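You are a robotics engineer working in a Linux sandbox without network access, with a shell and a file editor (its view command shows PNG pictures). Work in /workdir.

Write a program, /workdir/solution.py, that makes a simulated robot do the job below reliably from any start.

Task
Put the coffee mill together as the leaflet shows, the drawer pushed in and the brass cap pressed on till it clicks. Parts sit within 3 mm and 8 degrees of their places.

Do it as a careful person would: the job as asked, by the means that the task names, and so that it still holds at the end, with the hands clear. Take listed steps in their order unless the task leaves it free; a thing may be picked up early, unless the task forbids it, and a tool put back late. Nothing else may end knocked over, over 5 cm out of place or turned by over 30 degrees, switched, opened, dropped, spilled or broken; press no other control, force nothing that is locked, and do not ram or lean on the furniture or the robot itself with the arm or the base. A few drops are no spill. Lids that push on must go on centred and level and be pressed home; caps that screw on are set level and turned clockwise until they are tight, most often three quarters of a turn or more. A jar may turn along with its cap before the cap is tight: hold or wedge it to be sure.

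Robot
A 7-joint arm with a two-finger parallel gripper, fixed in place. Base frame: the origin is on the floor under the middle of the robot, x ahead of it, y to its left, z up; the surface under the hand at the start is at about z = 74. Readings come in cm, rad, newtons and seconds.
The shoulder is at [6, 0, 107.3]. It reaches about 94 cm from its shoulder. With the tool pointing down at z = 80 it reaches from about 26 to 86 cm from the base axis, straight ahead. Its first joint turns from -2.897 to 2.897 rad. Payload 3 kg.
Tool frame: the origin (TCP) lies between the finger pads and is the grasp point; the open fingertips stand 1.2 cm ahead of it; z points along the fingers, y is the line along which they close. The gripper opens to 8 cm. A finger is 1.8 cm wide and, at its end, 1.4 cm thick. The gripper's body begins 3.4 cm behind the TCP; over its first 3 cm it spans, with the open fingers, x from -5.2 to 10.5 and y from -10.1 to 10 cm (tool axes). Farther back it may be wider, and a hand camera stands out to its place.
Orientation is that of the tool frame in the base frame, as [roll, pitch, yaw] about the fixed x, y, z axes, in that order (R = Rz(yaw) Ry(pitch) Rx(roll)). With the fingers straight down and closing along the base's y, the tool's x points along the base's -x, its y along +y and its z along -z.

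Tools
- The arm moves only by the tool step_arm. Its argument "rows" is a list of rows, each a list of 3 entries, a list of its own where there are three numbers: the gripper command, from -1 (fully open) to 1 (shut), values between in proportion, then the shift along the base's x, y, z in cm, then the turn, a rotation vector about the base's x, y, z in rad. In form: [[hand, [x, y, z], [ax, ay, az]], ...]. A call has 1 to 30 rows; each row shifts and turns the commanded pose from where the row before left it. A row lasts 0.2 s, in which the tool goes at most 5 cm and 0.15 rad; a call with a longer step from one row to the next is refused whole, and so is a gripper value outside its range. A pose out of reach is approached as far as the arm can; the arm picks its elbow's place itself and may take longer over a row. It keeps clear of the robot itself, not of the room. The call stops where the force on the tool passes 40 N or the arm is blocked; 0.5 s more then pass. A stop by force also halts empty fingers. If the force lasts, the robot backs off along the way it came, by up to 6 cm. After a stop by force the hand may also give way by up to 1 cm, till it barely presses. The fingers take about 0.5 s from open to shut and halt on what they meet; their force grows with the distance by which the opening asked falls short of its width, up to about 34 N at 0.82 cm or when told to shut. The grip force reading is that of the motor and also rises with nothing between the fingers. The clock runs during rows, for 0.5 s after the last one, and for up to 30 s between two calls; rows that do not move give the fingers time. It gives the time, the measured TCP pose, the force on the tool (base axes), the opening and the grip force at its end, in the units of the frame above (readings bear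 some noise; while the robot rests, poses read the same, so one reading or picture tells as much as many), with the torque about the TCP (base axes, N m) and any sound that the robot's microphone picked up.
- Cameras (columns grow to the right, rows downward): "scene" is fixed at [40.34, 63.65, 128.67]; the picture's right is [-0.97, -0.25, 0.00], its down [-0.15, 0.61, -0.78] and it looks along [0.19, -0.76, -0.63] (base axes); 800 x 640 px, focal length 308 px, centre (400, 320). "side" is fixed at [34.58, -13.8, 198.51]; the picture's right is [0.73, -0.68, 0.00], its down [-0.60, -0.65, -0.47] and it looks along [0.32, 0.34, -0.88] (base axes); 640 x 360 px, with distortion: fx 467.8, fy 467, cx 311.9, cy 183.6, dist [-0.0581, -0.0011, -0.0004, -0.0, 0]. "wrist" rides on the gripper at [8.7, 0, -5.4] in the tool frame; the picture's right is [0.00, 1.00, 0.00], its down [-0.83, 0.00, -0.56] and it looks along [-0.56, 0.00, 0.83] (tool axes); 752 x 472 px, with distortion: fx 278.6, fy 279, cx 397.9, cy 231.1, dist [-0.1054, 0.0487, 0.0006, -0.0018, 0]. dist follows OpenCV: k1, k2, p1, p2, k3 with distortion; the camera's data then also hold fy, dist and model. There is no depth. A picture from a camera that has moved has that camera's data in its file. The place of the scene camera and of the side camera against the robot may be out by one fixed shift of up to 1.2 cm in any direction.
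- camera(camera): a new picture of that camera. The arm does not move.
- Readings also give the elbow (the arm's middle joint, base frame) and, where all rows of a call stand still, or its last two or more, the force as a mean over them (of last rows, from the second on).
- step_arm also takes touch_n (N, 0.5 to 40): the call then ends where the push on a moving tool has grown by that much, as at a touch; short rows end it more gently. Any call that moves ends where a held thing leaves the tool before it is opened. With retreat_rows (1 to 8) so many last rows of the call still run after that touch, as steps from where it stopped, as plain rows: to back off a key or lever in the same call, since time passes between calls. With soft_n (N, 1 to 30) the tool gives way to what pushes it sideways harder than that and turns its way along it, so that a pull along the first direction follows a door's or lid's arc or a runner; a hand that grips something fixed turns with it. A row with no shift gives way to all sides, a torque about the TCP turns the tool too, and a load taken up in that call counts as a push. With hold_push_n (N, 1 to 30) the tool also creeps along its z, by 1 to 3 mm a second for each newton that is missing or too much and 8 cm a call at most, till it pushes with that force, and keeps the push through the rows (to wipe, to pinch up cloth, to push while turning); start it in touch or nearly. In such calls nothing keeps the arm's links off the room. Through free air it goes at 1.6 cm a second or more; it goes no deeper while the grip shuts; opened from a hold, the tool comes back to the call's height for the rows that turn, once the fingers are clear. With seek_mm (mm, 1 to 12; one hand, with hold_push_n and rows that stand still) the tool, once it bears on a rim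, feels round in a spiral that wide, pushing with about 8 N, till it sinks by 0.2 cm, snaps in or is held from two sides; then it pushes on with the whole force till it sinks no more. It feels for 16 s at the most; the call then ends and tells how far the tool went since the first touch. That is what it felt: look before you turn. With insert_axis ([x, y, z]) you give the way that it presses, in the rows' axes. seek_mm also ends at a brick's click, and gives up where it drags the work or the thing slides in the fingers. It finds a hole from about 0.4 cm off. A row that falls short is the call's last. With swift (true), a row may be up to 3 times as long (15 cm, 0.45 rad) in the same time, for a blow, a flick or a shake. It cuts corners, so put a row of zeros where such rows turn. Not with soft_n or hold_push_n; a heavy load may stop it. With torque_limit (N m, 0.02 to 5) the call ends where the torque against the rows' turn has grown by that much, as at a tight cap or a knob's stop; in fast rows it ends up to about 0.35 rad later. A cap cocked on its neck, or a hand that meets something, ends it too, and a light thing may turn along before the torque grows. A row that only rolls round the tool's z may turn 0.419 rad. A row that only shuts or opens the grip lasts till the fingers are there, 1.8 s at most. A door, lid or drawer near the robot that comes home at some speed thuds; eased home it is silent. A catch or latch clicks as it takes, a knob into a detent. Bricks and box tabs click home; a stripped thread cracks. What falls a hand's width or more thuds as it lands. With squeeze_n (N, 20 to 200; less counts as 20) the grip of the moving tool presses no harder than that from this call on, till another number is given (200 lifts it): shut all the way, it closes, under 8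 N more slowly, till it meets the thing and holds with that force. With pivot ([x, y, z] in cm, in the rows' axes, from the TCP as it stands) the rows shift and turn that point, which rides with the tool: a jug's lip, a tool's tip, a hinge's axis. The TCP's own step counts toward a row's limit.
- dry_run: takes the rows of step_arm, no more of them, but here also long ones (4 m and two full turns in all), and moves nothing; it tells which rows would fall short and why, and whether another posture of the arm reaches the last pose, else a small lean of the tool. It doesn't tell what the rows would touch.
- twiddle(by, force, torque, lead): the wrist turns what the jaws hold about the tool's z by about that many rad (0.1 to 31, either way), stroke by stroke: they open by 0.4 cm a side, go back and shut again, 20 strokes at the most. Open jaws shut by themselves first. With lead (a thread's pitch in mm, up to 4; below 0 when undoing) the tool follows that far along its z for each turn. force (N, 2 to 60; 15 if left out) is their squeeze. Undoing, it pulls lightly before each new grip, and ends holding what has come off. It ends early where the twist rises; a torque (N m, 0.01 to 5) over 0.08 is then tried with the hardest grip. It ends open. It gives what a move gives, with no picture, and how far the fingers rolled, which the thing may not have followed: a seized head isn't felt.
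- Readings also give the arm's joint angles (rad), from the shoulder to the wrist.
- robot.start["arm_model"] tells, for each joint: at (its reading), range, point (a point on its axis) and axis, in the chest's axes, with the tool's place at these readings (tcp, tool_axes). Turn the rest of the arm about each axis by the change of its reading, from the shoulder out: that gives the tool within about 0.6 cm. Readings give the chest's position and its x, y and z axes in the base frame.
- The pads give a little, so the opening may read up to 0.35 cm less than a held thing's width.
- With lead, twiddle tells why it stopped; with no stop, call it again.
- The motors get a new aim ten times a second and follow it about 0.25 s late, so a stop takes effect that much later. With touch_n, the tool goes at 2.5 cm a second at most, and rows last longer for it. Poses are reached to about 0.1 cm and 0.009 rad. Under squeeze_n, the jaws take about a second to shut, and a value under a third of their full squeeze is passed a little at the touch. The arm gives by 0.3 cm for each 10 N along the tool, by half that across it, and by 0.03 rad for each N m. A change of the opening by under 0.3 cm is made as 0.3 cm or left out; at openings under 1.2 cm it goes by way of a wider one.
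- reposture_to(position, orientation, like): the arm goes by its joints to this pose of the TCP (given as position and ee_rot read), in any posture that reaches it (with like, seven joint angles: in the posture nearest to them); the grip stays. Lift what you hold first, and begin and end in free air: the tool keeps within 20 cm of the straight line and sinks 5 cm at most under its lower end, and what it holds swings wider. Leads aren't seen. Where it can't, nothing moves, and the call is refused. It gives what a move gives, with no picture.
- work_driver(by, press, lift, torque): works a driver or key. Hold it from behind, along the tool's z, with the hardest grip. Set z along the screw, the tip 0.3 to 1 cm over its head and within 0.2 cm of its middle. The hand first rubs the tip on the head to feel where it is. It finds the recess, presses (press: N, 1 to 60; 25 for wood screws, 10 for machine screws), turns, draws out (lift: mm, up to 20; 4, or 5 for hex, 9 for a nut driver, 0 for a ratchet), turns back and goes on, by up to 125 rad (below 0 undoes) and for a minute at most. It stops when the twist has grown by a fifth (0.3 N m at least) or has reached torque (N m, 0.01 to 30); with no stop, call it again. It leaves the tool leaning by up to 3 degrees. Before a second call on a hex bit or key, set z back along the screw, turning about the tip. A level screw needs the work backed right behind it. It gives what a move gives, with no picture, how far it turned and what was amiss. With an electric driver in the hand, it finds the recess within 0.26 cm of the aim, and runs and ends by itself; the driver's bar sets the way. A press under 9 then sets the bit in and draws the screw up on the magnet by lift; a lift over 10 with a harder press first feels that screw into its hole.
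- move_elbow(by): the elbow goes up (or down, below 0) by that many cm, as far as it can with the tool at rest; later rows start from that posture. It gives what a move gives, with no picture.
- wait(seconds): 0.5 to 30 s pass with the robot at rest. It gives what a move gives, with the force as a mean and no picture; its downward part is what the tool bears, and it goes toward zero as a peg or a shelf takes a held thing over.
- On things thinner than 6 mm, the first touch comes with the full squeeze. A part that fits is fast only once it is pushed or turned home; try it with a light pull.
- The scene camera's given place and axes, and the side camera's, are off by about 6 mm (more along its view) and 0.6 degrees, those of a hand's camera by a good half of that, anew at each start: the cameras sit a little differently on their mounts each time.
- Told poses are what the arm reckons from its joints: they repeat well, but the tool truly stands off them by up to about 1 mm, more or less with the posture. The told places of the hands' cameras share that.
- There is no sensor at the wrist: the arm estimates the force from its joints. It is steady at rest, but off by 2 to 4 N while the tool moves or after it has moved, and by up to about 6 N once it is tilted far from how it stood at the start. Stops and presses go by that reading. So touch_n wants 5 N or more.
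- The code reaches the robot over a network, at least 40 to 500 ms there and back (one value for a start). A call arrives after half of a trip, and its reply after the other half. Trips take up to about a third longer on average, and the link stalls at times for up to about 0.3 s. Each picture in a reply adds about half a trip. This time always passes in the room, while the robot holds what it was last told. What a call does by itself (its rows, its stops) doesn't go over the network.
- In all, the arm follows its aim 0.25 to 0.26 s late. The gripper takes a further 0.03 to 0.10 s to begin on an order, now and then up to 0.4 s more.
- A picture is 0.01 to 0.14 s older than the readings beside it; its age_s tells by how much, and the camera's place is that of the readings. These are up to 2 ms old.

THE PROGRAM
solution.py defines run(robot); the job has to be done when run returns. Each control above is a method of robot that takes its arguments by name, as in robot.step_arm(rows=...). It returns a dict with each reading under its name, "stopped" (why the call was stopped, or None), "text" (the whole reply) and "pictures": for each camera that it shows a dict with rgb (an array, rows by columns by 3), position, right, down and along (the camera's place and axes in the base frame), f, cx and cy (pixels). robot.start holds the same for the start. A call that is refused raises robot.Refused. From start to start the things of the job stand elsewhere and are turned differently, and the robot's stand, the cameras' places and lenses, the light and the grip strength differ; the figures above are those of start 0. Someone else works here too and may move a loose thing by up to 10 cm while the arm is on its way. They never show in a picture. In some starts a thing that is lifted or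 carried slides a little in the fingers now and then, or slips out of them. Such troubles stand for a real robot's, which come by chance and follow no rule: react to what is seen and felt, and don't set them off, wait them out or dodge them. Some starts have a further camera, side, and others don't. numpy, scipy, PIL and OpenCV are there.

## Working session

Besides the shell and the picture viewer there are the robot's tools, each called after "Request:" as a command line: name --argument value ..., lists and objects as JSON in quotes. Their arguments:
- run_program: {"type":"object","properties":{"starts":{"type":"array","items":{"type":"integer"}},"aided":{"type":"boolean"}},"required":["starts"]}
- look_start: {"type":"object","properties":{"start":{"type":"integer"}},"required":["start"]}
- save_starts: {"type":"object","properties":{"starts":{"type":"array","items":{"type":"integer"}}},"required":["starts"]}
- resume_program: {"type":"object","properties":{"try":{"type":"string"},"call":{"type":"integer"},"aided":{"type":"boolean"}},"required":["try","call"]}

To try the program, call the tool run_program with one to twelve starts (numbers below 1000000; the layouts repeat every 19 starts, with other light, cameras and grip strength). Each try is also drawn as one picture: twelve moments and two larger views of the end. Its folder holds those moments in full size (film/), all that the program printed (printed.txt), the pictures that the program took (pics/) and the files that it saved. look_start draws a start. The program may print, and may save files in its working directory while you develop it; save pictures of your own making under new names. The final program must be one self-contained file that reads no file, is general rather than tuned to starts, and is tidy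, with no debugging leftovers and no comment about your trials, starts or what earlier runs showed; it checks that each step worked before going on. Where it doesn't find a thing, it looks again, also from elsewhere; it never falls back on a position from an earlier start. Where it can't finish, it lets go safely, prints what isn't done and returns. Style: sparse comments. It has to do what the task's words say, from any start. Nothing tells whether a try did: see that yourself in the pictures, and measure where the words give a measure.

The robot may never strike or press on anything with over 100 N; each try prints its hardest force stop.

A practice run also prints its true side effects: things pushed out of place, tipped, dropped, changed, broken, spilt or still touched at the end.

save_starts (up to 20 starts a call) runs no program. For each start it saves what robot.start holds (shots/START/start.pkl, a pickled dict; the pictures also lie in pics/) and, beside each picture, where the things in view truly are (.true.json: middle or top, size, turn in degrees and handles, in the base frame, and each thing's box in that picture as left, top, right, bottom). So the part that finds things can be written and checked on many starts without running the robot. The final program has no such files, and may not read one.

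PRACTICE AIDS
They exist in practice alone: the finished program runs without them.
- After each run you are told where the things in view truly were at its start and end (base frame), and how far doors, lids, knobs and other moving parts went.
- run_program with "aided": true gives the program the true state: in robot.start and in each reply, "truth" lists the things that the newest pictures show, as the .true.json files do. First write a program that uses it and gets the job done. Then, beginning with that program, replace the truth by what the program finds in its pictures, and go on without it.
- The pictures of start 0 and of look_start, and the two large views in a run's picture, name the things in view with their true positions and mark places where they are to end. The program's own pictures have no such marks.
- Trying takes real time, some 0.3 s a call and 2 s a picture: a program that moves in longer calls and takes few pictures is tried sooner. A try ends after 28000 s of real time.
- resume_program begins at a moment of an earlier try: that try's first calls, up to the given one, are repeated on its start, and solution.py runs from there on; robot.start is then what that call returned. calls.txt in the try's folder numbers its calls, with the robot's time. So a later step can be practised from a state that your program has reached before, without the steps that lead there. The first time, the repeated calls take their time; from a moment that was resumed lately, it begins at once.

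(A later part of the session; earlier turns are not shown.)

Request:
run_program --starts '[0,1,2,3,4,5,6,7,8,9]' --aided true

```text
start 0: the program ran to its end; ended at 31 s after 18 calls; force stops 0; side effects: none; picture: runs/008_start0/film.png
truly, at the start (base frame, cm): mill drawer middle [40.7, 29.1, 76.0], turned 161.0 degrees; ring burr middle [66.8, 40.8, 75.3], turned 75.0 degrees; burr shaft middle [62.8, 45.7, 79.5], turned -38.0 degrees; brass hopper middle [85.6, 27.4, 76.3], turned -67.0 degrees; copper cover middle [61.4, 13.3, 75.0], turned 5.0 degrees; black collar middle [75.8, 19.5, 74.6], turned 61.0 degrees; crank middle [85.8, 1.8, 75.5], turned -67.0 degrees; brass cap middle [52.2, 19.8, 74.9], turned -28.0 degrees
truly, at the end (base frame, cm): mill drawer middle [40.7, 29.1, 76.0], turned 161.0 degrees; ring burr middle [66.8, 40.8, 75.3], turned 75.0 degrees; burr shaft middle [62.8, 45.7, 79.5], turned -38.0 degrees; brass hopper middle [85.6, 27.4, 76.3], turned -67.0 degrees; copper cover middle [61.4, 13.3, 75.0], turned 5.0 degrees; black collar middle [75.8, 19.5, 74.6], turned 61.0 degrees; crank middle [85.8, 1.8, 75.5], turned -67.0 degrees; brass cap middle [52.2, 19.8, 74.9], turned -28.0 degrees
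[0.77 0.44 0.44 0.43 0.35 0.79] [60.43 33.57 74.  ] 45.08 [0.429 0.301 0.068] [0.0017 0.0024 0.0042] [0.77, 0.9, 0.77, 0.84, 0.81, 0.85, 0.82]
cpu 1

start 1: the program ran to its end; ended at 34 s after 18 calls; force stops 0; side effects: none; picture: runs/008_start1/film.png
truly, at the start (base frame, cm): mill drawer middle [39.1, 64.2, 76.0], turned -125.0 degrees; ring burr middle [30.5, 60.3, 75.3], turned 2.0 degrees; burr shaft middle [33.7, 54.9, 79.5], turned -62.0 degrees; brass hopper middle [34.5, 33.0, 76.3], turned 174.0 degrees; copper cover middle [51.7, 24.7, 75.0], turned -66.0 degrees; black collar middle [58.9, 51.3, 74.6], turned 50.0 degrees; crank middle [69.6, 23.1, 75.5], turned 175.0 degrees; brass cap middle [59.2, 44.0, 74.9], turned -69.0 degrees
truly, at the end (base frame, cm): mill drawer middle [39.1, 64.2, 76.0], turned -125.0 degrees; ring burr middle [30.5, 60.3, 75.3], turned 2.0 degrees; burr shaft middle [33.7, 54.9, 79.5], turned -62.0 degrees; brass hopper middle [34.5, 33.0, 76.3], turned 174.0 degrees; copper cover middle [51.7, 24.7, 75.0], turned -66.0 degrees; black collar middle [58.9, 51.3, 74.6], turned 50.0 degrees; crank middle [69.6, 23.1, 75.5], turned 175.0 degrees; brass cap middle [59.2, 44.0, 74.9], turned -69.0 degrees
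[0.79 0.79 0.78 0.38 0.36 0.63] [46.37 47.61 74.  ] 44.97 [-0.108  0.062  0.34 ] [-0.0095  0.0043  0.0001] [0.8, 0.86, 0.86, 0.86, 0.79, 0.9, 0.82]
cpu 1

start 2: the program ran to its end; ended at 34 s after 18 calls; force stops 0; side effects: none; picture: runs/008_start2/film.png
truly, at the start (base frame, cm): mill drawer middle [64.5, 21.8, 76.0], turned 126.0 degrees; ring burr middle [57.5, -25.4, 75.3], turned -179.0 degrees; burr shaft middle [68.4, 7.5, 79.5], turned -124.0 degrees; brass hopper middle [56.9, 6.6, 76.3], turned 95.0 degrees; copper cover middle [50.1, -35.2, 75.0], turned -75.0 degrees; black collar middle [74.6, -17.9, 74.6], turned -47.0 degrees; crank middle [64.9, -28.7, 75.5], turned 108.0 degrees; brass cap middle [46.6, -8.1, 74.9], turned -79.0 degrees
truly, at the end (base frame, cm): mill drawer middle [64.5, 21.8, 76.0], turned 126.0 degrees; ring burr middle [57.5, -25.4, 75.3], turned -179.0 degrees; burr shaft middle [68.4, 7.5, 79.5], turned -124.0 degrees; brass hopper middle [56.9, 6.6, 76.3], turned 95.0 degrees; copper cover middle [50.1, -35.2, 75.0], turned -75.0 degrees; black collar middle [74.6, -17.9, 74.6], turned -47.0 degrees; crank middle [64.9, -28.7, 75.5], turned 108.0 degrees; brass cap middle [46.6, -8.1, 74.9], turned -79.0 degrees
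[0.77 0.77 0.77 0.36 0.33 0.38] [61.46 -9.04 74.  ] -0.04 [ 0.087  0.201 -0.11 ] [-0.0038  0.0029  0.0102] [0.77, 0.86, 0.83, 0.86, 0.82, 0.87, 0.84]
cpu 1

start 3: the program ran to its end; ended at 36 s after 18 calls; force stops 0; side effects: none; picture: runs/008_start3/film.png
truly, at the start (base frame, cm): mill drawer middle [54.9, 4.9, 76.0], turned -6.0 degrees; ring burr middle [45.4, -27.2, 75.3], turned 9.0 degrees; burr shaft middle [57.4, -11.0, 79.5], turned -65.0 degrees; brass hopper middle [38.5, -39.2, 76.3], turned 179.0 degrees; copper cover middle [71.7, -28.6, 75.0], turned -59.0 degrees; black collar middle [65.7, -39.6, 74.6], turned 2.0 degrees; crank middle [54.8, -58.5, 75.5], turned 47.0 degrees; brass cap middle [45.0, -40.0, 74.9], turned 100.0 degrees
truly, at the end (base frame, cm): mill drawer middle [54.9, 4.9, 76.0], turned -6.0 degrees; ring burr middle [45.4, -27.2, 75.3], turned 9.0 degrees; burr shaft middle [57.4, -11.0, 79.5], turned -65.0 degrees; brass hopper middle [38.5, -39.2, 76.3], turned 179.0 degrees; copper cover middle [71.7, -28.6, 75.0], turned -59.0 degrees; black collar middle [65.7, -39.6, 74.6], turned 2.0 degrees; crank middle [54.8, -58.5, 75.5], turned 47.0 degrees; brass cap middle [45.0, -40.0, 74.9], turned 100.0 degrees
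[0.73 0.74 0.74 0.4  0.73 0.23] [ 61.59 -23.91  74.  ] 0.1 [-0.009  0.207  0.103] [-0.0062 -0.003   0.0024] [0.74, 0.86, 0.87, 0.87, 0.77, 0.84, 0.74]
cpu 1

start 4: the program ran to its end; ended at 35 s after 18 calls; force stops 0; side effects: none; picture: runs/008_start4/film.png
truly, at the start (base frame, cm): mill drawer middle [53.5, 1.3, 76.0], turned -173.0 degrees; ring burr middle [68.6, -6.9, 75.3], turned -126.0 degrees; burr shaft middle [78.3, -4.3, 79.5], turned -103.0 degrees; brass hopper middle [77.4, -52.9, 76.3], turned 104.0 degrees; copper cover middle [52.7, -22.3, 75.0], turned 150.0 degrees; black collar middle [81.7, -13.7, 74.6], turned 10.0 degrees; crank middle [81.2, -21.5, 75.5], turned -79.0 degrees; brass cap middle [64.6, -28.5, 74.9], turned -38.0 degrees
truly, at the end (base frame, cm): mill drawer middle [53.5, 1.3, 76.0], turned -173.0 degrees; ring burr middle [68.6, -6.9, 75.3], turned -126.0 degrees; burr shaft middle [78.3, -4.3, 79.5], turned -103.0 degrees; brass hopper middle [77.4, -52.9, 76.3], turned 104.0 degrees; copper cover middle [52.7, -22.3, 75.0], turned 150.0 degrees; black collar middle [81.7, -13.7, 74.6], turned 10.0 degrees; crank middle [81.2, -21.5, 75.5], turned -79.0 degrees; brass cap middle [64.6, -28.5, 74.9], turned -38.0 degrees
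[0.82 0.82 0.82 0.46 0.41 0.8 ] [ 71.52 -19.1   74.  ] -0.01 [ 0.129  0.168 -0.002] [-0.0033  0.001   0.0025] [0.84, 0.85, 0.76, 0.85, 0.75, 0.81, 0.73]
cpu 1

start 5: the program ran to its end; ended at 32 s after 18 calls; force stops 0; side effects: none; picture: runs/008_start5/film.png
truly, at the start (base frame, cm): mill drawer middle [38.5, 3.5, 76.0], turned 121.0 degrees; ring burr middle [45.7, -7.0, 75.3], turned 86.0 degrees; burr shaft middle [58.4, 10.2, 79.5], turned -114.0 degrees; brass hopper middle [74.7, 1.4, 76.3], turned 39.0 degrees; copper cover middle [44.9, -23.3, 75.0], turned 106.0 degrees; black collar middle [63.2, -29.7, 74.6], turned -160.0 degrees; crank middle [50.5, -43.2, 75.5], turned 135.0 degrees; brass cap middle [71.9, -20.5, 74.9], turned -34.0 degrees
truly, at the end (base frame, cm): mill drawer middle [38.5, 3.5, 76.0], turned 121.0 degrees; ring burr middle [45.7, -7.0, 75.3], turned 86.0 degrees; burr shaft middle [58.4, 10.2, 79.5], turned -114.0 degrees; brass hopper middle [74.7, 1.4, 76.3], turned 39.0 degrees; copper cover middle [44.9, -23.3, 75.0], turned 106.0 degrees; black collar middle [63.2, -29.7, 74.6], turned -160.0 degrees; crank middle [50.5, -43.2, 75.5], turned 135.0 degrees; brass cap middle [71.9, -20.5, 74.9], turned -34.0 degrees
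[0.82 0.82 0.37 0.83 0.43 0.36] [61.5  -8.93 74.  ] -0.11 [-0.184 -0.021 -0.1  ] [-0.0037 -0.0043 -0.0007] [0.82, 0.89, 0.8, 0.87, 0.82, 0.85, 0.77]
cpu 1

start 6: the program ran to its end; ended at 31 s after 18 calls; force stops 0; side effects: none; picture: runs/008_start6/film.png
truly, at the start (base frame, cm): mill drawer middle [61.0, -0.8, 76.0], turned -19.0 degrees; ring burr middle [43.5, -2.2, 75.3], turned 21.0 degrees; burr shaft middle [51.5, -6.6, 79.5], turned -97.0 degrees; brass hopper middle [55.3, -43.1, 76.3], turned 49.0 degrees; copper cover middle [42.0, -62.1, 75.0], turned -69.0 degrees; black collar middle [47.3, -33.3, 74.6], turned 139.0 degrees; crank middle [42.1, -13.6, 75.5], turned 154.0 degrees; brass cap middle [56.4, -10.8, 74.9], turned -128.0 degrees
truly, at the end (base frame, cm): mill drawer middle [61.0, -0.8, 76.0], turned -19.0 degrees; ring burr middle [43.5, -2.2, 75.3], turned 21.0 degrees; burr shaft middle [51.5, -6.6, 79.5], turned -97.0 degrees; brass hopper middle [55.3, -43.1, 76.3], turned 49.0 degrees; copper cover middle [42.0, -62.1, 75.0], turned -69.0 degrees; black collar middle [47.3, -33.3, 74.6], turned 139.0 degrees; crank middle [42.1, -13.6, 75.5], turned 154.0 degrees; brass cap middle [56.4, -10.8, 74.9], turned -128.0 degrees
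[0.8  0.8  0.39 0.4  0.8  0.37] [ 56.47 -24.02  74.  ] -0.12 [ 0.155 -0.028  0.858] [-0.0083 -0.0002  0.003 ] [0.81, 0.88, 0.88, 0.87, 0.84, 0.88, 0.84]
cpu 1

start 7: the program ran to its end; ended at 30 s after 18 calls; force stops 0; side effects: none; picture: runs/008_start7/film.png
truly, at the start (base frame, cm): mill drawer middle [74.4, 7.0, 76.0], turned 72.0 degrees; ring burr middle [79.0, -11.3, 75.3], turned -123.0 degrees; burr shaft middle [53.6, -1.5, 79.5], turned -107.0 degrees; brass hopper middle [55.8, -37.5, 76.3], turned 16.0 degrees; copper cover middle [39.4, -14.4, 75.0], turned -169.0 degrees; black collar middle [53.3, -51.8, 74.6], turned 171.0 degrees; crank middle [51.8, -26.7, 75.5], turned -155.0 degrees; brass cap middle [65.5, -39.2, 74.9], turned 117.0 degrees
truly, at the end (base frame, cm): mill drawer middle [74.4, 7.0, 76.0], turned 72.0 degrees; ring burr middle [79.0, -11.3, 75.3], turned -123.0 degrees; burr shaft middle [53.6, -1.5, 79.5], turned -107.0 degrees; brass hopper middle [55.8, -37.5, 76.3], turned 16.0 degrees; copper cover middle [39.4, -14.4, 75.0], turned -169.0 degrees; black collar middle [53.3, -51.8, 74.6], turned 171.0 degrees; crank middle [51.8, -26.7, 75.5], turned -155.0 degrees; brass cap middle [65.5, -39.2, 74.9], turned 117.0 degrees
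[0.83 0.83 0.41 0.42 0.83 0.33] [ 61.5  -14.01  74.  ] 0.08 [ 0.113 -0.113  0.517] [-0.0017  0.0074 -0.0031] [0.83, 0.83, 0.77, 0.82, 0.78, 0.84, 0.74]
cpu 1

start 8: the program ran to its end; ended at 31 s after 18 calls; force stops 0; side effects: none; picture: runs/008_start8/film.png
truly, at the start (base frame, cm): mill drawer middle [25.7, 63.8, 76.0], turned 133.0 degrees; ring burr middle [24.4, 74.7, 75.3], turned 20.0 degrees; burr shaft middle [44.5, 59.4, 79.5], turned -79.0 degrees; brass hopper middle [59.2, 38.4, 76.3], turned 48.0 degrees; copper cover middle [28.3, 36.2, 75.0], turned 146.0 degrees; black collar middle [60.4, 47.5, 74.6], turned -85.0 degrees; crank middle [75.6, 36.4, 75.5], turned -60.0 degrees; brass cap middle [55.8, 56.3, 74.9], turned -50.0 degrees
truly, at the end (base frame, cm): mill drawer middle [25.7, 63.8, 76.0], turned 133.0 degrees; ring burr middle [24.4, 74.7, 75.3], turned 20.0 degrees; burr shaft middle [44.5, 59.4, 79.5], turned -79.0 degrees; brass hopper middle [59.2, 38.4, 76.3], turned 48.0 degrees; copper cover middle [28.3, 36.2, 75.0], turned 146.0 degrees; black collar middle [60.4, 47.5, 74.6], turned -85.0 degrees; crank middle [75.6, 36.4, 75.5], turned -60.0 degrees; brass cap middle [55.8, 56.3, 74.9], turned -50.0 degrees
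[0.72 0.73 0.73 0.3  0.62 0.43] [46.35 47.72 73.99] 45.0 [ 0.112  0.01  -1.008] [-0.0081 -0.0013 -0.0046] [0.74, 0.85, 0.78, 0.8, 0.73, 0.86, 0.75]
cpu 1

start 9: the program ran to its end; ended at 38 s after 18 calls; force stops 0; side effects: none; picture: runs/008_start9/film.png
truly, at the start (base frame, cm): mill drawer middle [30.2, 46.4, 76.0], turned -161.0 degrees; ring burr middle [41.4, 69.5, 75.3], turned -19.0 degrees; burr shaft middle [52.5, 54.2, 79.5], turned -76.0 degrees; brass hopper middle [72.0, 36.4, 76.3], turned -129.0 degrees; copper cover middle [69.5, 24.5, 75.0], turned 165.0 degrees; black collar middle [73.0, 12.2, 74.6], turned 23.0 degrees; crank middle [72.8, 2.0, 75.5], turned 157.0 degrees; brass cap middle [78.3, 39.9, 74.9], turned 118.0 degrees
truly, at the end (base frame, cm): mill drawer middle [30.2, 46.4, 76.0], turned -161.0 degrees; ring burr middle [41.4, 69.5, 75.3], turned -19.0 degrees; burr shaft middle [52.5, 54.2, 79.5], turned -76.0 degrees; brass hopper middle [72.0, 36.4, 76.3], turned -129.0 degrees; copper cover middle [69.5, 24.5, 75.0], turned 165.0 degrees; black collar middle [73.0, 12.2, 74.6], turned 23.0 degrees; crank middle [72.8, 2.0, 75.5], turned 157.0 degrees; brass cap middle [78.3, 39.9, 74.9], turned 118.0 degrees
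[0.83 0.83 0.83 0.37 0.83 0.35] [56.95 37.12 74.  ] 45.03 [-0.172  0.019  0.239] [-0.0039 -0.002  -0.0077] [0.83, 0.88, 0.81, 0.85, 0.75, 0.86, 0.74]
cpu 1
```

```bash
cd /workdir && ls && cat src/1_geometry.py
```

```text
base.py
dev.py
exp1.py
m1.py
m2.py
m3.py
m4.py
meas.py
mill.pkl
mont.py
pics
proto.py
proto2.py
protolib.py
runs
shots
solution.py
src
start0
t1.py
v
"""Assembles the coffee mill: drawer, ring burr, shaft, hopper, cover, collar, crank, cap.

Things are found by fitting their shapes to the wrist camera's pictures. Lengths are in cm,
poses are 4x4 matrices. The mill's frame lies on the table under its socket, x toward its back.
"""
import itertools

import cv2
import numpy as np
from numpy.linalg import inv, norm
from scipy.spatial import ConvexHull, cKDTree
from scipy.spatial.transform import Rotation

TABLE = 74.0
UP = np.array([0.0, 0.0, 1.0])
QUARTER = np.pi / 2


# Geometry

def shift(x=0.0, y=0.0, z=0.0):
    pose = np.eye(4)
    pose[:3, 3] = x, y, z
    return pose


def turn(x=0.0, y=0.0, z=0.0):
    pose = np.eye(4)
    pose[:3, :3] = cv2.Rodrigues(np.array([x, y, z], float))[0]
    return pose


def twist(six):
    return shift(*six[:3]) @ turn(*six[3:])


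def apply(pose, points):
    return np.asarray(points) @ pose[:3, :3].T + pose[:3, 3]


def unit(vectors):
    return vectors / np.maximum(norm(vectors, axis=-1, keepdims=True), 1e-12)


def wrap(angle):
    return (angle + np.pi) % (2 * np.pi) - np.pi


def heading(vector):
    return np.arctan2(vector[1], vector[0])


def rotvec(pose):
    return Rotation.from_matrix(pose[:3, :3]).as_rotvec()


def swing(a, b):
    """The rotation vector that takes the unit vector a to b by the shortest way."""
    axis = np.cross(a, b)
    return unit(axis) * np.arctan2(norm(axis), a @ b)


def tilt(pose):
    return np.arccos(np.clip(pose[2, 2], -1, 1))


def grid(xs, ys, z=0.0):
    x, y = np.meshgrid(xs, ys, indexing="ij")
    return np.stack([x, y, np.full(x.shape, z)], -1)


# Shapes

def lathe(profile, pose=np.eye(4), sides=40):
    profile = np.array(profile, float)
    angles = np.arange(sides) * 2 * np.pi / sides
    radius, height = profile[:, :1], profile[:, 1:]
    points = np.stack([radius * np.cos(angles), radius * np.sin(angles), height + 0 * angles], -1)
    a = np.arange((len(profile) - 1) * sides)
    b = a - a % sides + (a + 1) % sides
    faces = np.r_[np.c_[a, b, b + sides], np.c_[a, b + sides, a + sides]]
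    return apply(pose, points.reshape(-1, 3)), faces


def hull(points):
    solid = ConvexHull(points)
    faces = solid.simplices.copy()
    a, b, c = solid.points[faces].swapaxes(0, 1)
    inward = (np.cross(b - a, c - a) * solid.equations[:, :3]).sum(1) < 0
    faces[inward] = faces[inward, ::-1]
    return solid.points, faces


def corners(xs, ys, zs):
    return np.array(list(itertools.product(xs, ys, zs)), float)


def block(xs, ys, zs, bevel=0.0):
    points = corners(xs, ys, zs)
    if bevel:
        inward = np.sign(points.mean(0) - points) * bevel
        points = np.vstack([points + inward * (1 - axis) for axis in np.eye(3)])
    return hull(points)


class Shape:
    """A triangle mesh made of pieces: (mesh, material, whether its creases show)."""

    def __init__(self, *pieces, spacing=0.35):
        points, faces, materials, sharp = np.zeros((0, 3)), [], [], []
        for (vertices, triangles), material, creased in pieces:
            vertices, same = np.unique(vertices.round(5) + 0.0, axis=0, return_inverse=True)
            faces.append(same.ravel()[triangles] + len(points))
            points = np.vstack([points, vertices])
            materials += [material] * len(triangles)
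            sharp += [creased] * len(triangles)
        faces = np.vstack(faces)
        a, b, c = points[faces].swapaxes(0, 1)
        normals = np.cross(b - a, c - a)
        area = norm(normals, axis=1) / 2
        real = area > 1e-9
        faces, area = faces[real], area[real]
        self.points, self.triangles, self.normals = points, points[faces], unit(normals[real])
        self.middle = (points.min(0) + points.max(0)) / 2
        self.radius = norm(points - self.middle, axis=1).max()

        sides = {}
        for index, face in enumerate(faces):
            for pair in itertools.combinations(sorted(face), 2):
                sides.setdefault(pair, []).append(index)
        self.edges = points[np.array(list(sides))]
        self.sides = np.array([(both[0], both[-1]) for both in sides.values()])
        bent = self.normals[self.sides].prod(1).sum(1) < 0.85
        self.creases = bent & np.array(sharp)[real][self.sides[:, 0]]

        chance = np.random.default_rng(0)
        picked = chance.choice(len(faces), max(300, int(area.sum() / spacing**2)), p=area / area.sum())
        weights = chance.dirichlet(np.ones(3), len(picked))
        self.skin = (self.triangles[picked] * weights[..., None]).sum(1)
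        self.skin_normals = self.normals[picked]
        self.skin_materials = np.array(materials)[real][picked]
        self.cloud = np.vstack([self.skin, points, self._along(self.edges[bent], spacing)[0]])

    @staticmethod
    def _along(edges, step):
        vectors = edges[:, 1] - edges[:, 0]
        ends = np.cumsum(norm(vectors, axis=1))
        at = np.arange(step / 2, ends[-1], step)
        which = np.searchsorted(ends, at)
        tangents = unit(vectors[which])
        return edges[which, 1] - tangents * (ends[which] - at)[:, None], tangents

    def _facing(self, eye):
        return ((eye - self.triangles[:, 0]) * self.normals).sum(1) > 0

    def hides(self, eye, points):
        rays = points - eye
        near = norm(np.cross(unit(rays), self.middle - eye), axis=1) < self.radius
        if near.any():
            a, b, c = (self.triangles[self._facing(eye)] - eye).swapaxes(0, 1)
            u, v, w = (rays[near] @ np.cross(p, q).T for p, q in ((a, b), (b, c), (c, a)))
            before = (a * np.cross(b, c)).sum(1) > 0.998 * (u + v + w)
            near[near] = ((u <= 0) & (v <= 0) & (w <= 0) & before).any(1)
        return near

    def outline(self, eye, step):
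        """Points and tangents on the silhouettes and creases seen from eye."""
        first, second = self._facing(eye)[self.sides].T
        points, tangents = self._along(self.edges[(first != second) | (self.creases & first)], step)
        seen = ~self.hides(eye, points)
        return points[seen], tangents[seen]


def bore(radius, top, pose=np.eye(4), sides=40):
    """The mouth of a hole, as a disc just proud of the face that it is in."""
    return lathe([(radius, top - 0.15), (radius, top + 0.002), (0, top + 0.002)], pose, sides), "", True


MILL = Shape(
    (block((-5.0, 5.6), (-5.6, 5.6), (5.22, 7.6)), "walnut", True),
    (block((-4.98, 5.2), (2.93, 5.2), (1.0, 5.4)), "walnut", False),
    (block((-4.98, 5.2), (-5.2, -2.93), (1.0, 5.4)), "walnut", False),
    (block((4.0, 5.21), (-5.0, 5.0), (0.8, 5.4)), "walnut", False),
    (block((-8.47, 6.4), (-6.4, 6.4), (0.0, 1.0), 0.17), "walnut", False),
    (block((-1.2, 1.2), (-8.9, 8.9), (0.0, 0.25)), "brass", False),
    bore(2.04, 7.6),
)
DRAWER = Shape(
    (block((-0.7, 0.0), (-3.0, 3.0), (0.0, 4.05), 0.08), "oak", False),
    (block((-0.3, 8.74), (-2.79, 2.79), (0.0, 3.79)), "oak", True),
    (block((-0.3, 8.27), (-2.31, 2.31), (3.6, 3.792)), "oak", True),
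    (lathe([(0.35, 0.5), (0.35, 1.76), (0.87, 1.76), (0.87, 2.3), (0.77, 2.4), (0, 2.4)],
           shift(z=2.15) @ turn(y=-QUARTER), 24), "brass", False),
)
RING = Shape(
    (lathe([(0, 0), (1.9, 0), (2.0, 0.08), (2.0, 2.5), (0, 2.5)]), "iron", False),
    (lathe([(1.8, 2.4), (2.0, 2.6), (0, 2.6)]), "iron", True),
    bore(1.42, 2.6),
)
SHAFT = Shape(
    (lathe([(0, 0), (1.22, 0), (1.22, 0.3), (0.6, 2.4), (0.4, 2.4), (0.4, 8.8), (0.35, 8.8),
            (0.35, 9.8), (0.28, 9.8), (0.28, 10.87), (0.17, 11.0), (0, 11.0)], sides=24), "steel", False),
)
HOPPER = Shape(
    (lathe([(2.07, 0), (2.48, 0), (2.48, 1.85), (2.8, 2.8), (2.97, 4.6), (2.72, 4.6), (2.07, 1.9),
            (2.07, 0)]), "brass", False),
)
COVER = Shape(
    (lathe([(0, 0), (2.4, 0), (2.4, 0.6), (2.95, 0.6), (2.95, 1.0), (0, 1.0)]), "copper", False),
    (lathe([(1.2, 0.8), (1.2, 2.1), (0, 2.1)]), "copper", True),
    bore(0.55, 2.1),
)
COLLAR = Shape((lathe([(0, 0), (1.6, 0), (1.6, 1.2), (0, 1.2)]), "black", False))
CRANK = Shape(
    (lathe([(0, 0), (1.0, 0), (1.0, 1.02), (0, 1.02)], sides=32), "steel", True),
    (block((0.5, 7.5), (-0.57, 0.57), (0.1, 0.37)), "steel", False),
    (lathe([(0.49, 0.3), (1.04, 1.7), (1.08, 2.7), (0.88, 3.02), (0, 3.02)], shift(6.8), 32), "beech", False),
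    bore(0.405, 1.02, turn(z=QUARTER), 6),
)
CAP = Shape((lathe([(0, 0), (0.9, 0), (0.9, 1.39), (0.49, 1.81), (0, 1.81)], sides=32), "brass", True))
FINGER = Shape(
    (block((-0.9, 0.9), (0.0, 1.5), (-0.7, 1.2)), "", True),
    (hull(np.r_[corners((-0.9, 0.9), (0.8, 1.7), [-0.5]), corners((-1.2, 1.2), (0.3, 2.8), [-3.8])]), "", True),
)
PALM = Shape((block((-2.0, 2.0), (-10.3, 10.3), (-10.0, -3.2)), "", True))
```

```bash
cd /workdir && cat src/2_arm.py src/3_vision.py
```

```text
# The arm

class Dropped(Exception):
    """The held part has left the fingers."""


class Failed(Exception):
    """A step did not work."""


def pointing(yaw, lean=0.0):
    """Fingers down with the camera looking along yaw; lean raises the camera's side."""
    return turn(z=yaw) @ turn(y=np.pi + lean)


class Arm:
    def __init__(self, robot):
        self.robot = robot
        self.reading = robot.start
        self.grip = -1.0
        self.holding = False
        self.heard = []
        model = robot.start["arm_model"]
        points = np.array(model["point"] + [model["tcp"]]) + robot.start["chest position"]
        self.shoulder = points[1]
        self.upper, self.fore = norm(points[3] - points[1]), norm(points[5] - points[3])
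        self.hand_length = (points[7] - points[5]) @ model["axis"][6]
        self.hand_offset = norm(np.cross(points[7] - points[5], model["axis"][6]))
        self.roll_range = model["range"][6]

    @property
    def pose(self):
        pose = shift(*self.reading["position"])
        pose[:3, :3] = Rotation.from_euler("xyz", self.reading["ee_rot"]).as_matrix()
        return pose

    @property
    def opening(self):
        return self.reading["opening"]

    @property
    def force(self):
        return np.array(self.reading.get("mean force", self.reading["contact_force"]))

    def bearing(self, point):
        return heading(point[:2] - self.shoulder[:2])

    def posture(self, pose):
        """Elbow, wrist, wrist bend and last joint's angle with the elbow up."""
        along = pose[:3, 2]
        flange = pose[:3, 3] - self.hand_length * along
        wrist = flange - self.hand_offset * unit(flange - self.shoulder)
        for _ in range(5):
            span = wrist - self.shoulder
            length, out = norm(span), unit(span)
            ahead = min((length**2 + self.upper**2 - self.fore**2) / (2 * length), self.upper)
            elbow = self.shoulder + ahead * out + np.sqrt(self.upper**2 - ahead**2) * unit(UP - out[2] * out)
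            forearm = unit(wrist - elbow)
            side = unit(forearm - (forearm @ along) * along)
            side *= np.sign(np.cross(side, along) @ np.cross(UP, out)) or 1
            wrist = flange - self.hand_offset * side
        bend = np.arctan2(forearm @ side, forearm @ along)
        return elbow, wrist, bend, np.arctan2(side @ pose[:3, 1], -side @ pose[:3, 0])

    def strain(self, pose):
        """Near 0 where the arm is at ease, 1 or more where it cannot go."""
        _, wrist, bend, roll = self.posture(pose)
        span = norm(wrist - self.shoulder)
        spare_roll = np.ptp(self.roll_range) / 2 - abs(wrap(roll - np.mean(self.roll_range)))
        spares = ((self.upper + self.fore - span) / 5, (span - 24) / 6,
                  (bend - 0.45) / 0.3, (spare_roll - 0.2) / 0.5)
        return max(0.0, 1 - min(spares))

    def _rows(self, rows, **options):
        for first in range(0, len(rows), 30):
            self.reading = self.robot.step_arm(rows=rows[first:first + 30], **options)
            stopped = self.reading["stopped"]
            if self.reading.get("heard"):
                self.heard.append(str(self.reading["heard"]))
            if self.holding and (self.opening < 0.2 or "left the tool" in (stopped or "")):
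                self.holding = False
                raise Dropped
            if stopped:
                return False
        return True

    def _split(self, pose):
        """The tool's lean as a rotation vector, and its yaw, counted the way the wrist can turn."""
        lean = swing(-UP, pose[:3, 2])
        yaw = heading(-(turn(*-lean) @ pose)[:3, 0])
        easiest = self.bearing(pose[:3, 3]) - np.mean(self.roll_range)
        return np.r_[pose[:3, 3], lean, easiest + wrap(yaw - easiest)]

    def path(self, start, goal, step=3.5, spin=0.12):
        a, b = self._split(start), self._split(goal)
        count = int(np.ceil(max(1, norm((b - a)[:3]) / step, norm((b - a)[3:]) / spin)))
        while True:
            poses = [twist(v[:6]) @ pointing(v[6]) for v in np.linspace(a, b, count + 1)]
            if all(norm(rotvec(q @ inv(p))) < 0.145 for p, q in zip(poses, poses[1:])):
                return poses[1:]
            count += 1

    def move(self, *goals, step=3.5, spin=0.12, rest=0, **options):
        """Goes through the poses in straight lines; False if something stopped the tool."""
        poses = [self.pose]
        for goal in goals:
            poses += self.path(poses[-1], goal, step, spin)
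        rows = [[self.grip, (b - a)[:3, 3].tolist(), rotvec(b @ inv(a)).tolist()]
                for a, b in zip(poses, poses[1:])]
        return self._rows(rows + self._still(rest), **options)

    def _still(self, count):
        return [[self.grip, [0, 0, 0], [0, 0, 0]]] * count

    def settle(self, goal):
        """Takes out the error that a longer move leaves."""
        for _ in range(3):
            if norm((goal - self.pose)[:3, 3]) < 0.035 and norm(rotvec(goal @ inv(self.pose))) < 0.005:
                break
            self.move(goal, step=1.0)

    def open(self, width):
        self.holding = False
        self.grip = float(np.clip(1 - width / 4, -1, 1))
        self._rows(self._still(2))

    def shut(self):
        self.grip = 1.0
        self._rows(self._still(3))


# Pictures

def sample(image, pixels, mode=cv2.INTER_LINEAR):
    flat = pixels.reshape(-1, pixels.shape[-2], 2).astype(np.float32)
    return cv2.remap(image, flat, None, mode).reshape(pixels.shape[:-1] + image.shape[2:])


def blur(image, sigma):
    return cv2.GaussianBlur(image.astype(np.float32), (0, 0), sigma)


def peaks(scores, points, apart, count):
    """The best of the points, no two of them closer than apart."""
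    scores, points = scores.ravel().copy(), points.reshape(-1, 3)
    for _ in range(count):
        best = scores.argmax()
        if scores[best] <= 0:
            return
        yield scores[best], points[best]
        scores[norm(points - points[best], axis=1) < apart] = 0


class View:
    def __init__(self, picture, mount=np.eye(4), tool=None, opening=0.0):
        self.image = blur(picture["rgb"], 0.6)
        self.size = np.array(self.image.shape[1::-1])
        self.focal = np.array([picture["f"], picture.get("fy", picture["f"])])
        self.centre = np.array([picture["cx"], picture["cy"]])
        self.distortion = picture.get("dist", np.zeros(5))
        self.told = shift(*picture["position"])
        axes = np.array([picture["right"], picture["down"], picture["along"]]).T
        self.told[:3, :3] = Rotation.from_matrix(axes).as_matrix()
        self.pose = self.told @ mount
        self.tool = tool
        self.hand = [] if tool is None else [(PALM, tool)] + [
            (FINGER, tool @ turn(z=side) @ shift(y=opening / 2)) for side in (0, np.pi)]

    @property
    def eye(self):
        return self.pose[:3, 3]

    def project(self, points, correction=np.eye(4)):
        local = apply(inv(self.pose @ correction), points)
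        x, y = np.moveaxis(local[..., :2] / np.maximum(local[..., 2:], 1e-3), -1, 0).clip(-3, 3)
        k1, k2, p1, p2, k3 = self.distortion
        r = x * x + y * y
        gain = 1 + r * (k1 + r * (k2 + r * k3))
        bent = [x * gain + 2 * p1 * x * y + p2 * (r + 2 * x * x),
                y * gain + 2 * p2 * x * y + p1 * (r + 2 * y * y)]
        return np.stack(bent, -1) * self.focal + self.centre

    def sees(self, points, others):
        pixels = self.project(points)
        seen = ((pixels > 4) & (pixels < self.size - 5)).all(1)
        for shape, pose in self.hand + others:
            back = inv(pose)
            seen &= ~shape.hides(apply(back, self.eye), apply(back, points))
        return seen

    def outline(self, shape, pose, others, spacing=2.5):
        """A shape's visible edge points, in its own frame, and their normals in the picture."""
        eye = apply(inv(pose), self.eye)
        points, tangents = shape.outline(eye, spacing * norm(eye - shape.middle) / self.focal[0])
        seen = self.sees(apply(pose, points), others)
        points, tangents = points[seen], tangents[seen]
        along = unit(self.project(apply(pose, points + 0.01 * tangents)) - self.project(apply(pose, points)))
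        return points, along[:, ::-1] * [1, -1]

    def edges_near(self, pixels, normals, reach):
        """Offset along each normal to the likeliest edge, and that edge's contrast."""
        steps = np.arange(-reach - 1, reach + 1.01, 0.25)
        profile = sample(self.image, pixels[:, None] + normals[:, None] * steps[:, None], cv2.INTER_CUBIC)
        slope = norm(profile[:, 4:] - profile[:, :-4], axis=2) / np.sqrt(3)
        before, here, after, steps = slope[:, :-2], slope[:, 1:-1], slope[:, 2:], steps[3:-3]
        merit = ((here >= before) & (here > after)) * np.sqrt(here) * np.exp(-0.8 * (steps / reach)**2)
        best = np.arange(len(pixels)), merit.argmax(1)
        fine = 0.125 * (before - after)[best] / np.minimum((before - 2 * here + after)[best], -1e-6)
        return steps[best[1]] + fine.clip(-0.25, 0.25), here[best] * (merit[best] > 0)


def fit(shape, pose, views, spread, others=(), frame=None, reaches=(4, 2.5, 1.5)):
    """Moves a shape until its edges lie on the pictures' edges.

    spread is how far each of x, y, z and the three turns may be off, in frame; six more
    numbers free the camera's mounting too. Gives the pose and the mounting's correction.
    """
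    frame = shift(*apply(pose, shape.middle)) if frame is None else frame
    local = inv(frame) @ pose
    spread = np.r_[spread, np.zeros(12 - len(spread))]
    axes = np.diag(spread)[spread > 0]

    def unpack(x):
        numbers = x @ axes
        return frame @ twist(numbers[:6]) @ local, twist(numbers[6:])

    def misses(x):
        moved, correction = unpack(x)
        return np.concatenate([((view.project(apply(moved, points), correction) - found) * normals).sum(1)
                               for view, points, normals, found in matches])

    x = np.zeros(len(axes))
    for reach in reaches:
        moved, correction = unpack(x)
        matches, trust = [], []
        for view in views:
            points, normals = view.outline(shape, moved, list(others))
            if len(points):
                pixels = view.project(apply(moved, points), correction)
                offset, contrast = view.edges_near(pixels, normals, reach)
                matches.append((view, points, normals, pixels + normals * offset[:, None]))
                trust.append(np.clip((contrast - 2) / 10, 0, 1))
        if not matches:
            break
        jacobian = np.array([misses(x + nudge) for nudge in 1e-3 * np.eye(len(x))]).T
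        jacobian = (jacobian - misses(x)[:, None]) / 1e-3
        for scale in (0.6, 0.4, 0.25, 0.25):
            miss = misses(x)
            weighted = jacobian.T * np.concatenate(trust) / (1 + (miss / (scale * reach))**2)
            x = x - np.linalg.solve(weighted @ jacobian + np.eye(len(x)), weighted @ miss + x)
    return unpack(x)


def agreement(shape, pose, views, others=(), within=1.0):
    """The share of a shape's visible edges that the pictures show."""
    hits = [np.zeros(5)]
    for view in views:
        points, normals = view.outline(shape, pose, list(others))
        if len(points):
            offset, contrast = view.edges_near(view.project(apply(pose, points)), normals, 3 * within)
            hits.append((abs(offset) < within) & (contrast > 3))
    return np.concatenate(hits).mean()


def mill_candidates(view):
    """Places where a brown top with a dark socket stands on a light table."""
    points = grid(np.arange(-50, 100, 0.5), np.arange(-100, 100, 0.5), TABLE + 7.6)
    red, green, blue = np.moveaxis(np.log(sample(view.image, view.project(points)) + 6), -1, 0)
    brown = (red - green > 0.15) & (red - green < 0.9) & (red - blue > 0.25) & (green < 4.9)

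    def around(image, inner, outer):
        offsets = np.arange(-outer, outer + 0.1, 0.5)
        radius = np.hypot(*np.meshgrid(offsets, offsets))
        kernel = (radius >= inner) & (radius <= outer)
        return cv2.filter2D(image.astype(np.float32), -1, kernel / kernel.sum())

    socket = np.clip(around(red, 2.5, 4.5) - around(red, 0, 1.5), 0, 2)
    table = around((green > 4.4) & ~brown, 12, 16)
    within_reach = abs(norm(points[..., :2], axis=-1) - 62) < 30
    scores = around(brown, 2.5, 5)**3 * socket * table * within_reach
    return [(score, point - 7.6 * UP) for score, point in peaks(scores, points, 8, 3)]
```

```bash
cd /workdir && cat exp1.py dev.py mont.py; ls runs; cat runs/008_start6/printed.txt
```

```text
def run(robot):
    arm=Arm(robot); mount=np.eye(4)
    def look(): return View(robot.camera(camera='wrist')['pictures']['wrist'],mount,arm.pose,arm.opening)
    _,p=mill_candidates(View(robot.start['pictures']['scene']))[0]
    b=arm.bearing(p)
    arm.move(shift(*p)@shift(z=28)@pointing(b),rest=1)
    v=look(); _,p=mill_candidates(v)[0]
    Ts=sorted((shift(*p)@turn(z=a) for a in np.arange(0,6.28,.1)),key=lambda T:-agreement(MILL,T,[v],within=2.5))[:6]
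    Ts=[fit(MILL,T,[v],(1,1,.3,0,0,.1),reaches=(6,4,2))[0] for T in Ts]
    sc=[agreement(MILL,T,[v]) for T in Ts]; M=Ts[int(np.argmax(sc))]; p=M[:3,3]*[1,1,0]+TABLE*UP; M[2,3]=TABLE
    views=[v]
    for yaw,back,z in ((-1.4,-4,26),(-1.4,2,16),(0,2,15),(1.5,2,16),(1.5,-4,26),(2.95,0,22)):
        arm.move(shift(*p)@turn(z=b+yaw)@shift(-back,0,z)@pointing(0),rest=1); views.append(look())
    M,mount=fit(MILL,M,views,(1,1,.03,0,0,.1,.4,.4,.4,.01,.01,.01),reaches=(9,6,4,2.5,1.5))
    for v in views: v.pose=v.told@mount
    print(np.round(sc,2),M[:3,3].round(2),round(np.degrees(heading(M[:,0])),2),mount[:3,3].round(3),rotvec(mount).round(4),[round(float(agreement(MILL,M,[v])),2) for v in views])
    note('mill',M,mount)
    for y in (24,-24):
        T=M@shift(-8,y,26); arm.move(shift(*T[:3,3])@pointing(heading(M[:,0])),rest=1); look()


# ---- development wrapper ----
import pickle as _pickle, time as _time, sys as _sys, traceback as _tb
class _Rec:
    def __init__(s, robot):
        s._r = robot; s.Refused = robot.Refused; s.start = robot.start; s.log = [('start', {}, s._pack(robot.start), '')]
    def _pack(s, r):
        r = dict(r); r['pictures'] = {k: dict(p, rgb=cv2.imencode('.png', p['rgb'])[1]) for k, p in r.get('pictures', {}).items()}
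        return r
    def __getattr__(s, name):
        def call(**kw):
            r = getattr(s._r, name)(**kw)
            f = _sys._getframe(1); where = []
            while f and f.f_code.co_name != 'run':
                where.append(f.f_code.co_name); f = f.f_back
            s.log.append((name, kw, s._pack(r), '<'.join(where)))
            return r
        return call
_run = run
def note(*a):
    _rec.log.append(('note', a, {}, ''))
def run(robot):
    global _rec
    _rec = _Rec(robot); t = _time.process_time()
    try:
        _run(_rec)
    except Exception:
        print(_tb.format_exc())
    finally:
        print('cpu %.0f' % (_time.process_time() - t))
        _pickle.dump(_rec.log, open('log.pkl', 'wb'))
import sys,cv2,numpy as np
def mont(ims,cols,w=None):
    ims=[cv2.imread(i) if isinstance(i,str) else i for i in ims]
    if w: ims=[cv2.resize(i,(w,int(i.shape[0]*w/i.shape[1])),interpolation=cv2.INTER_AREA if w<i.shape[1] else cv2.INTER_CUBIC) for i in ims]
    H=max(i.shape[0] for i in ims);W=max(i.shape[1] for i in ims)
    rows=(len(ims)+cols-1)//cols
    o=np.zeros((rows*H,cols*W,3),np.uint8)
    for k,i in enumerate(ims):
        if i.ndim==2: i=np.dstack([i]*3)
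        o[k//cols*H:k//cols*H+i.shape[0],k%cols*W:k%cols*W+i.shape[1]]=i
    return o
if __name__=='__main__':
    cv2.imwrite(sys.argv[1],mont(sys.argv[4:],int(sys.argv[2]),int(sys.argv[3])))
002_start1
003_start5
004_start5
005_start5
006_start5
007_start5
008_start0
008_start1
008_start2
008_start3
008_start4
008_start5
008_start6
008_start7
008_start8
008_start9
[0.8  0.8  0.39 0.4  0.8  0.37] [ 56.47 -24.02  74.  ] -0.12 [ 0.155 -0.028  0.858] [-0.0083 -0.0002  0.003 ] [0.81, 0.88, 0.88, 0.87, 0.84, 0.88, 0.84]
cpu 1
```

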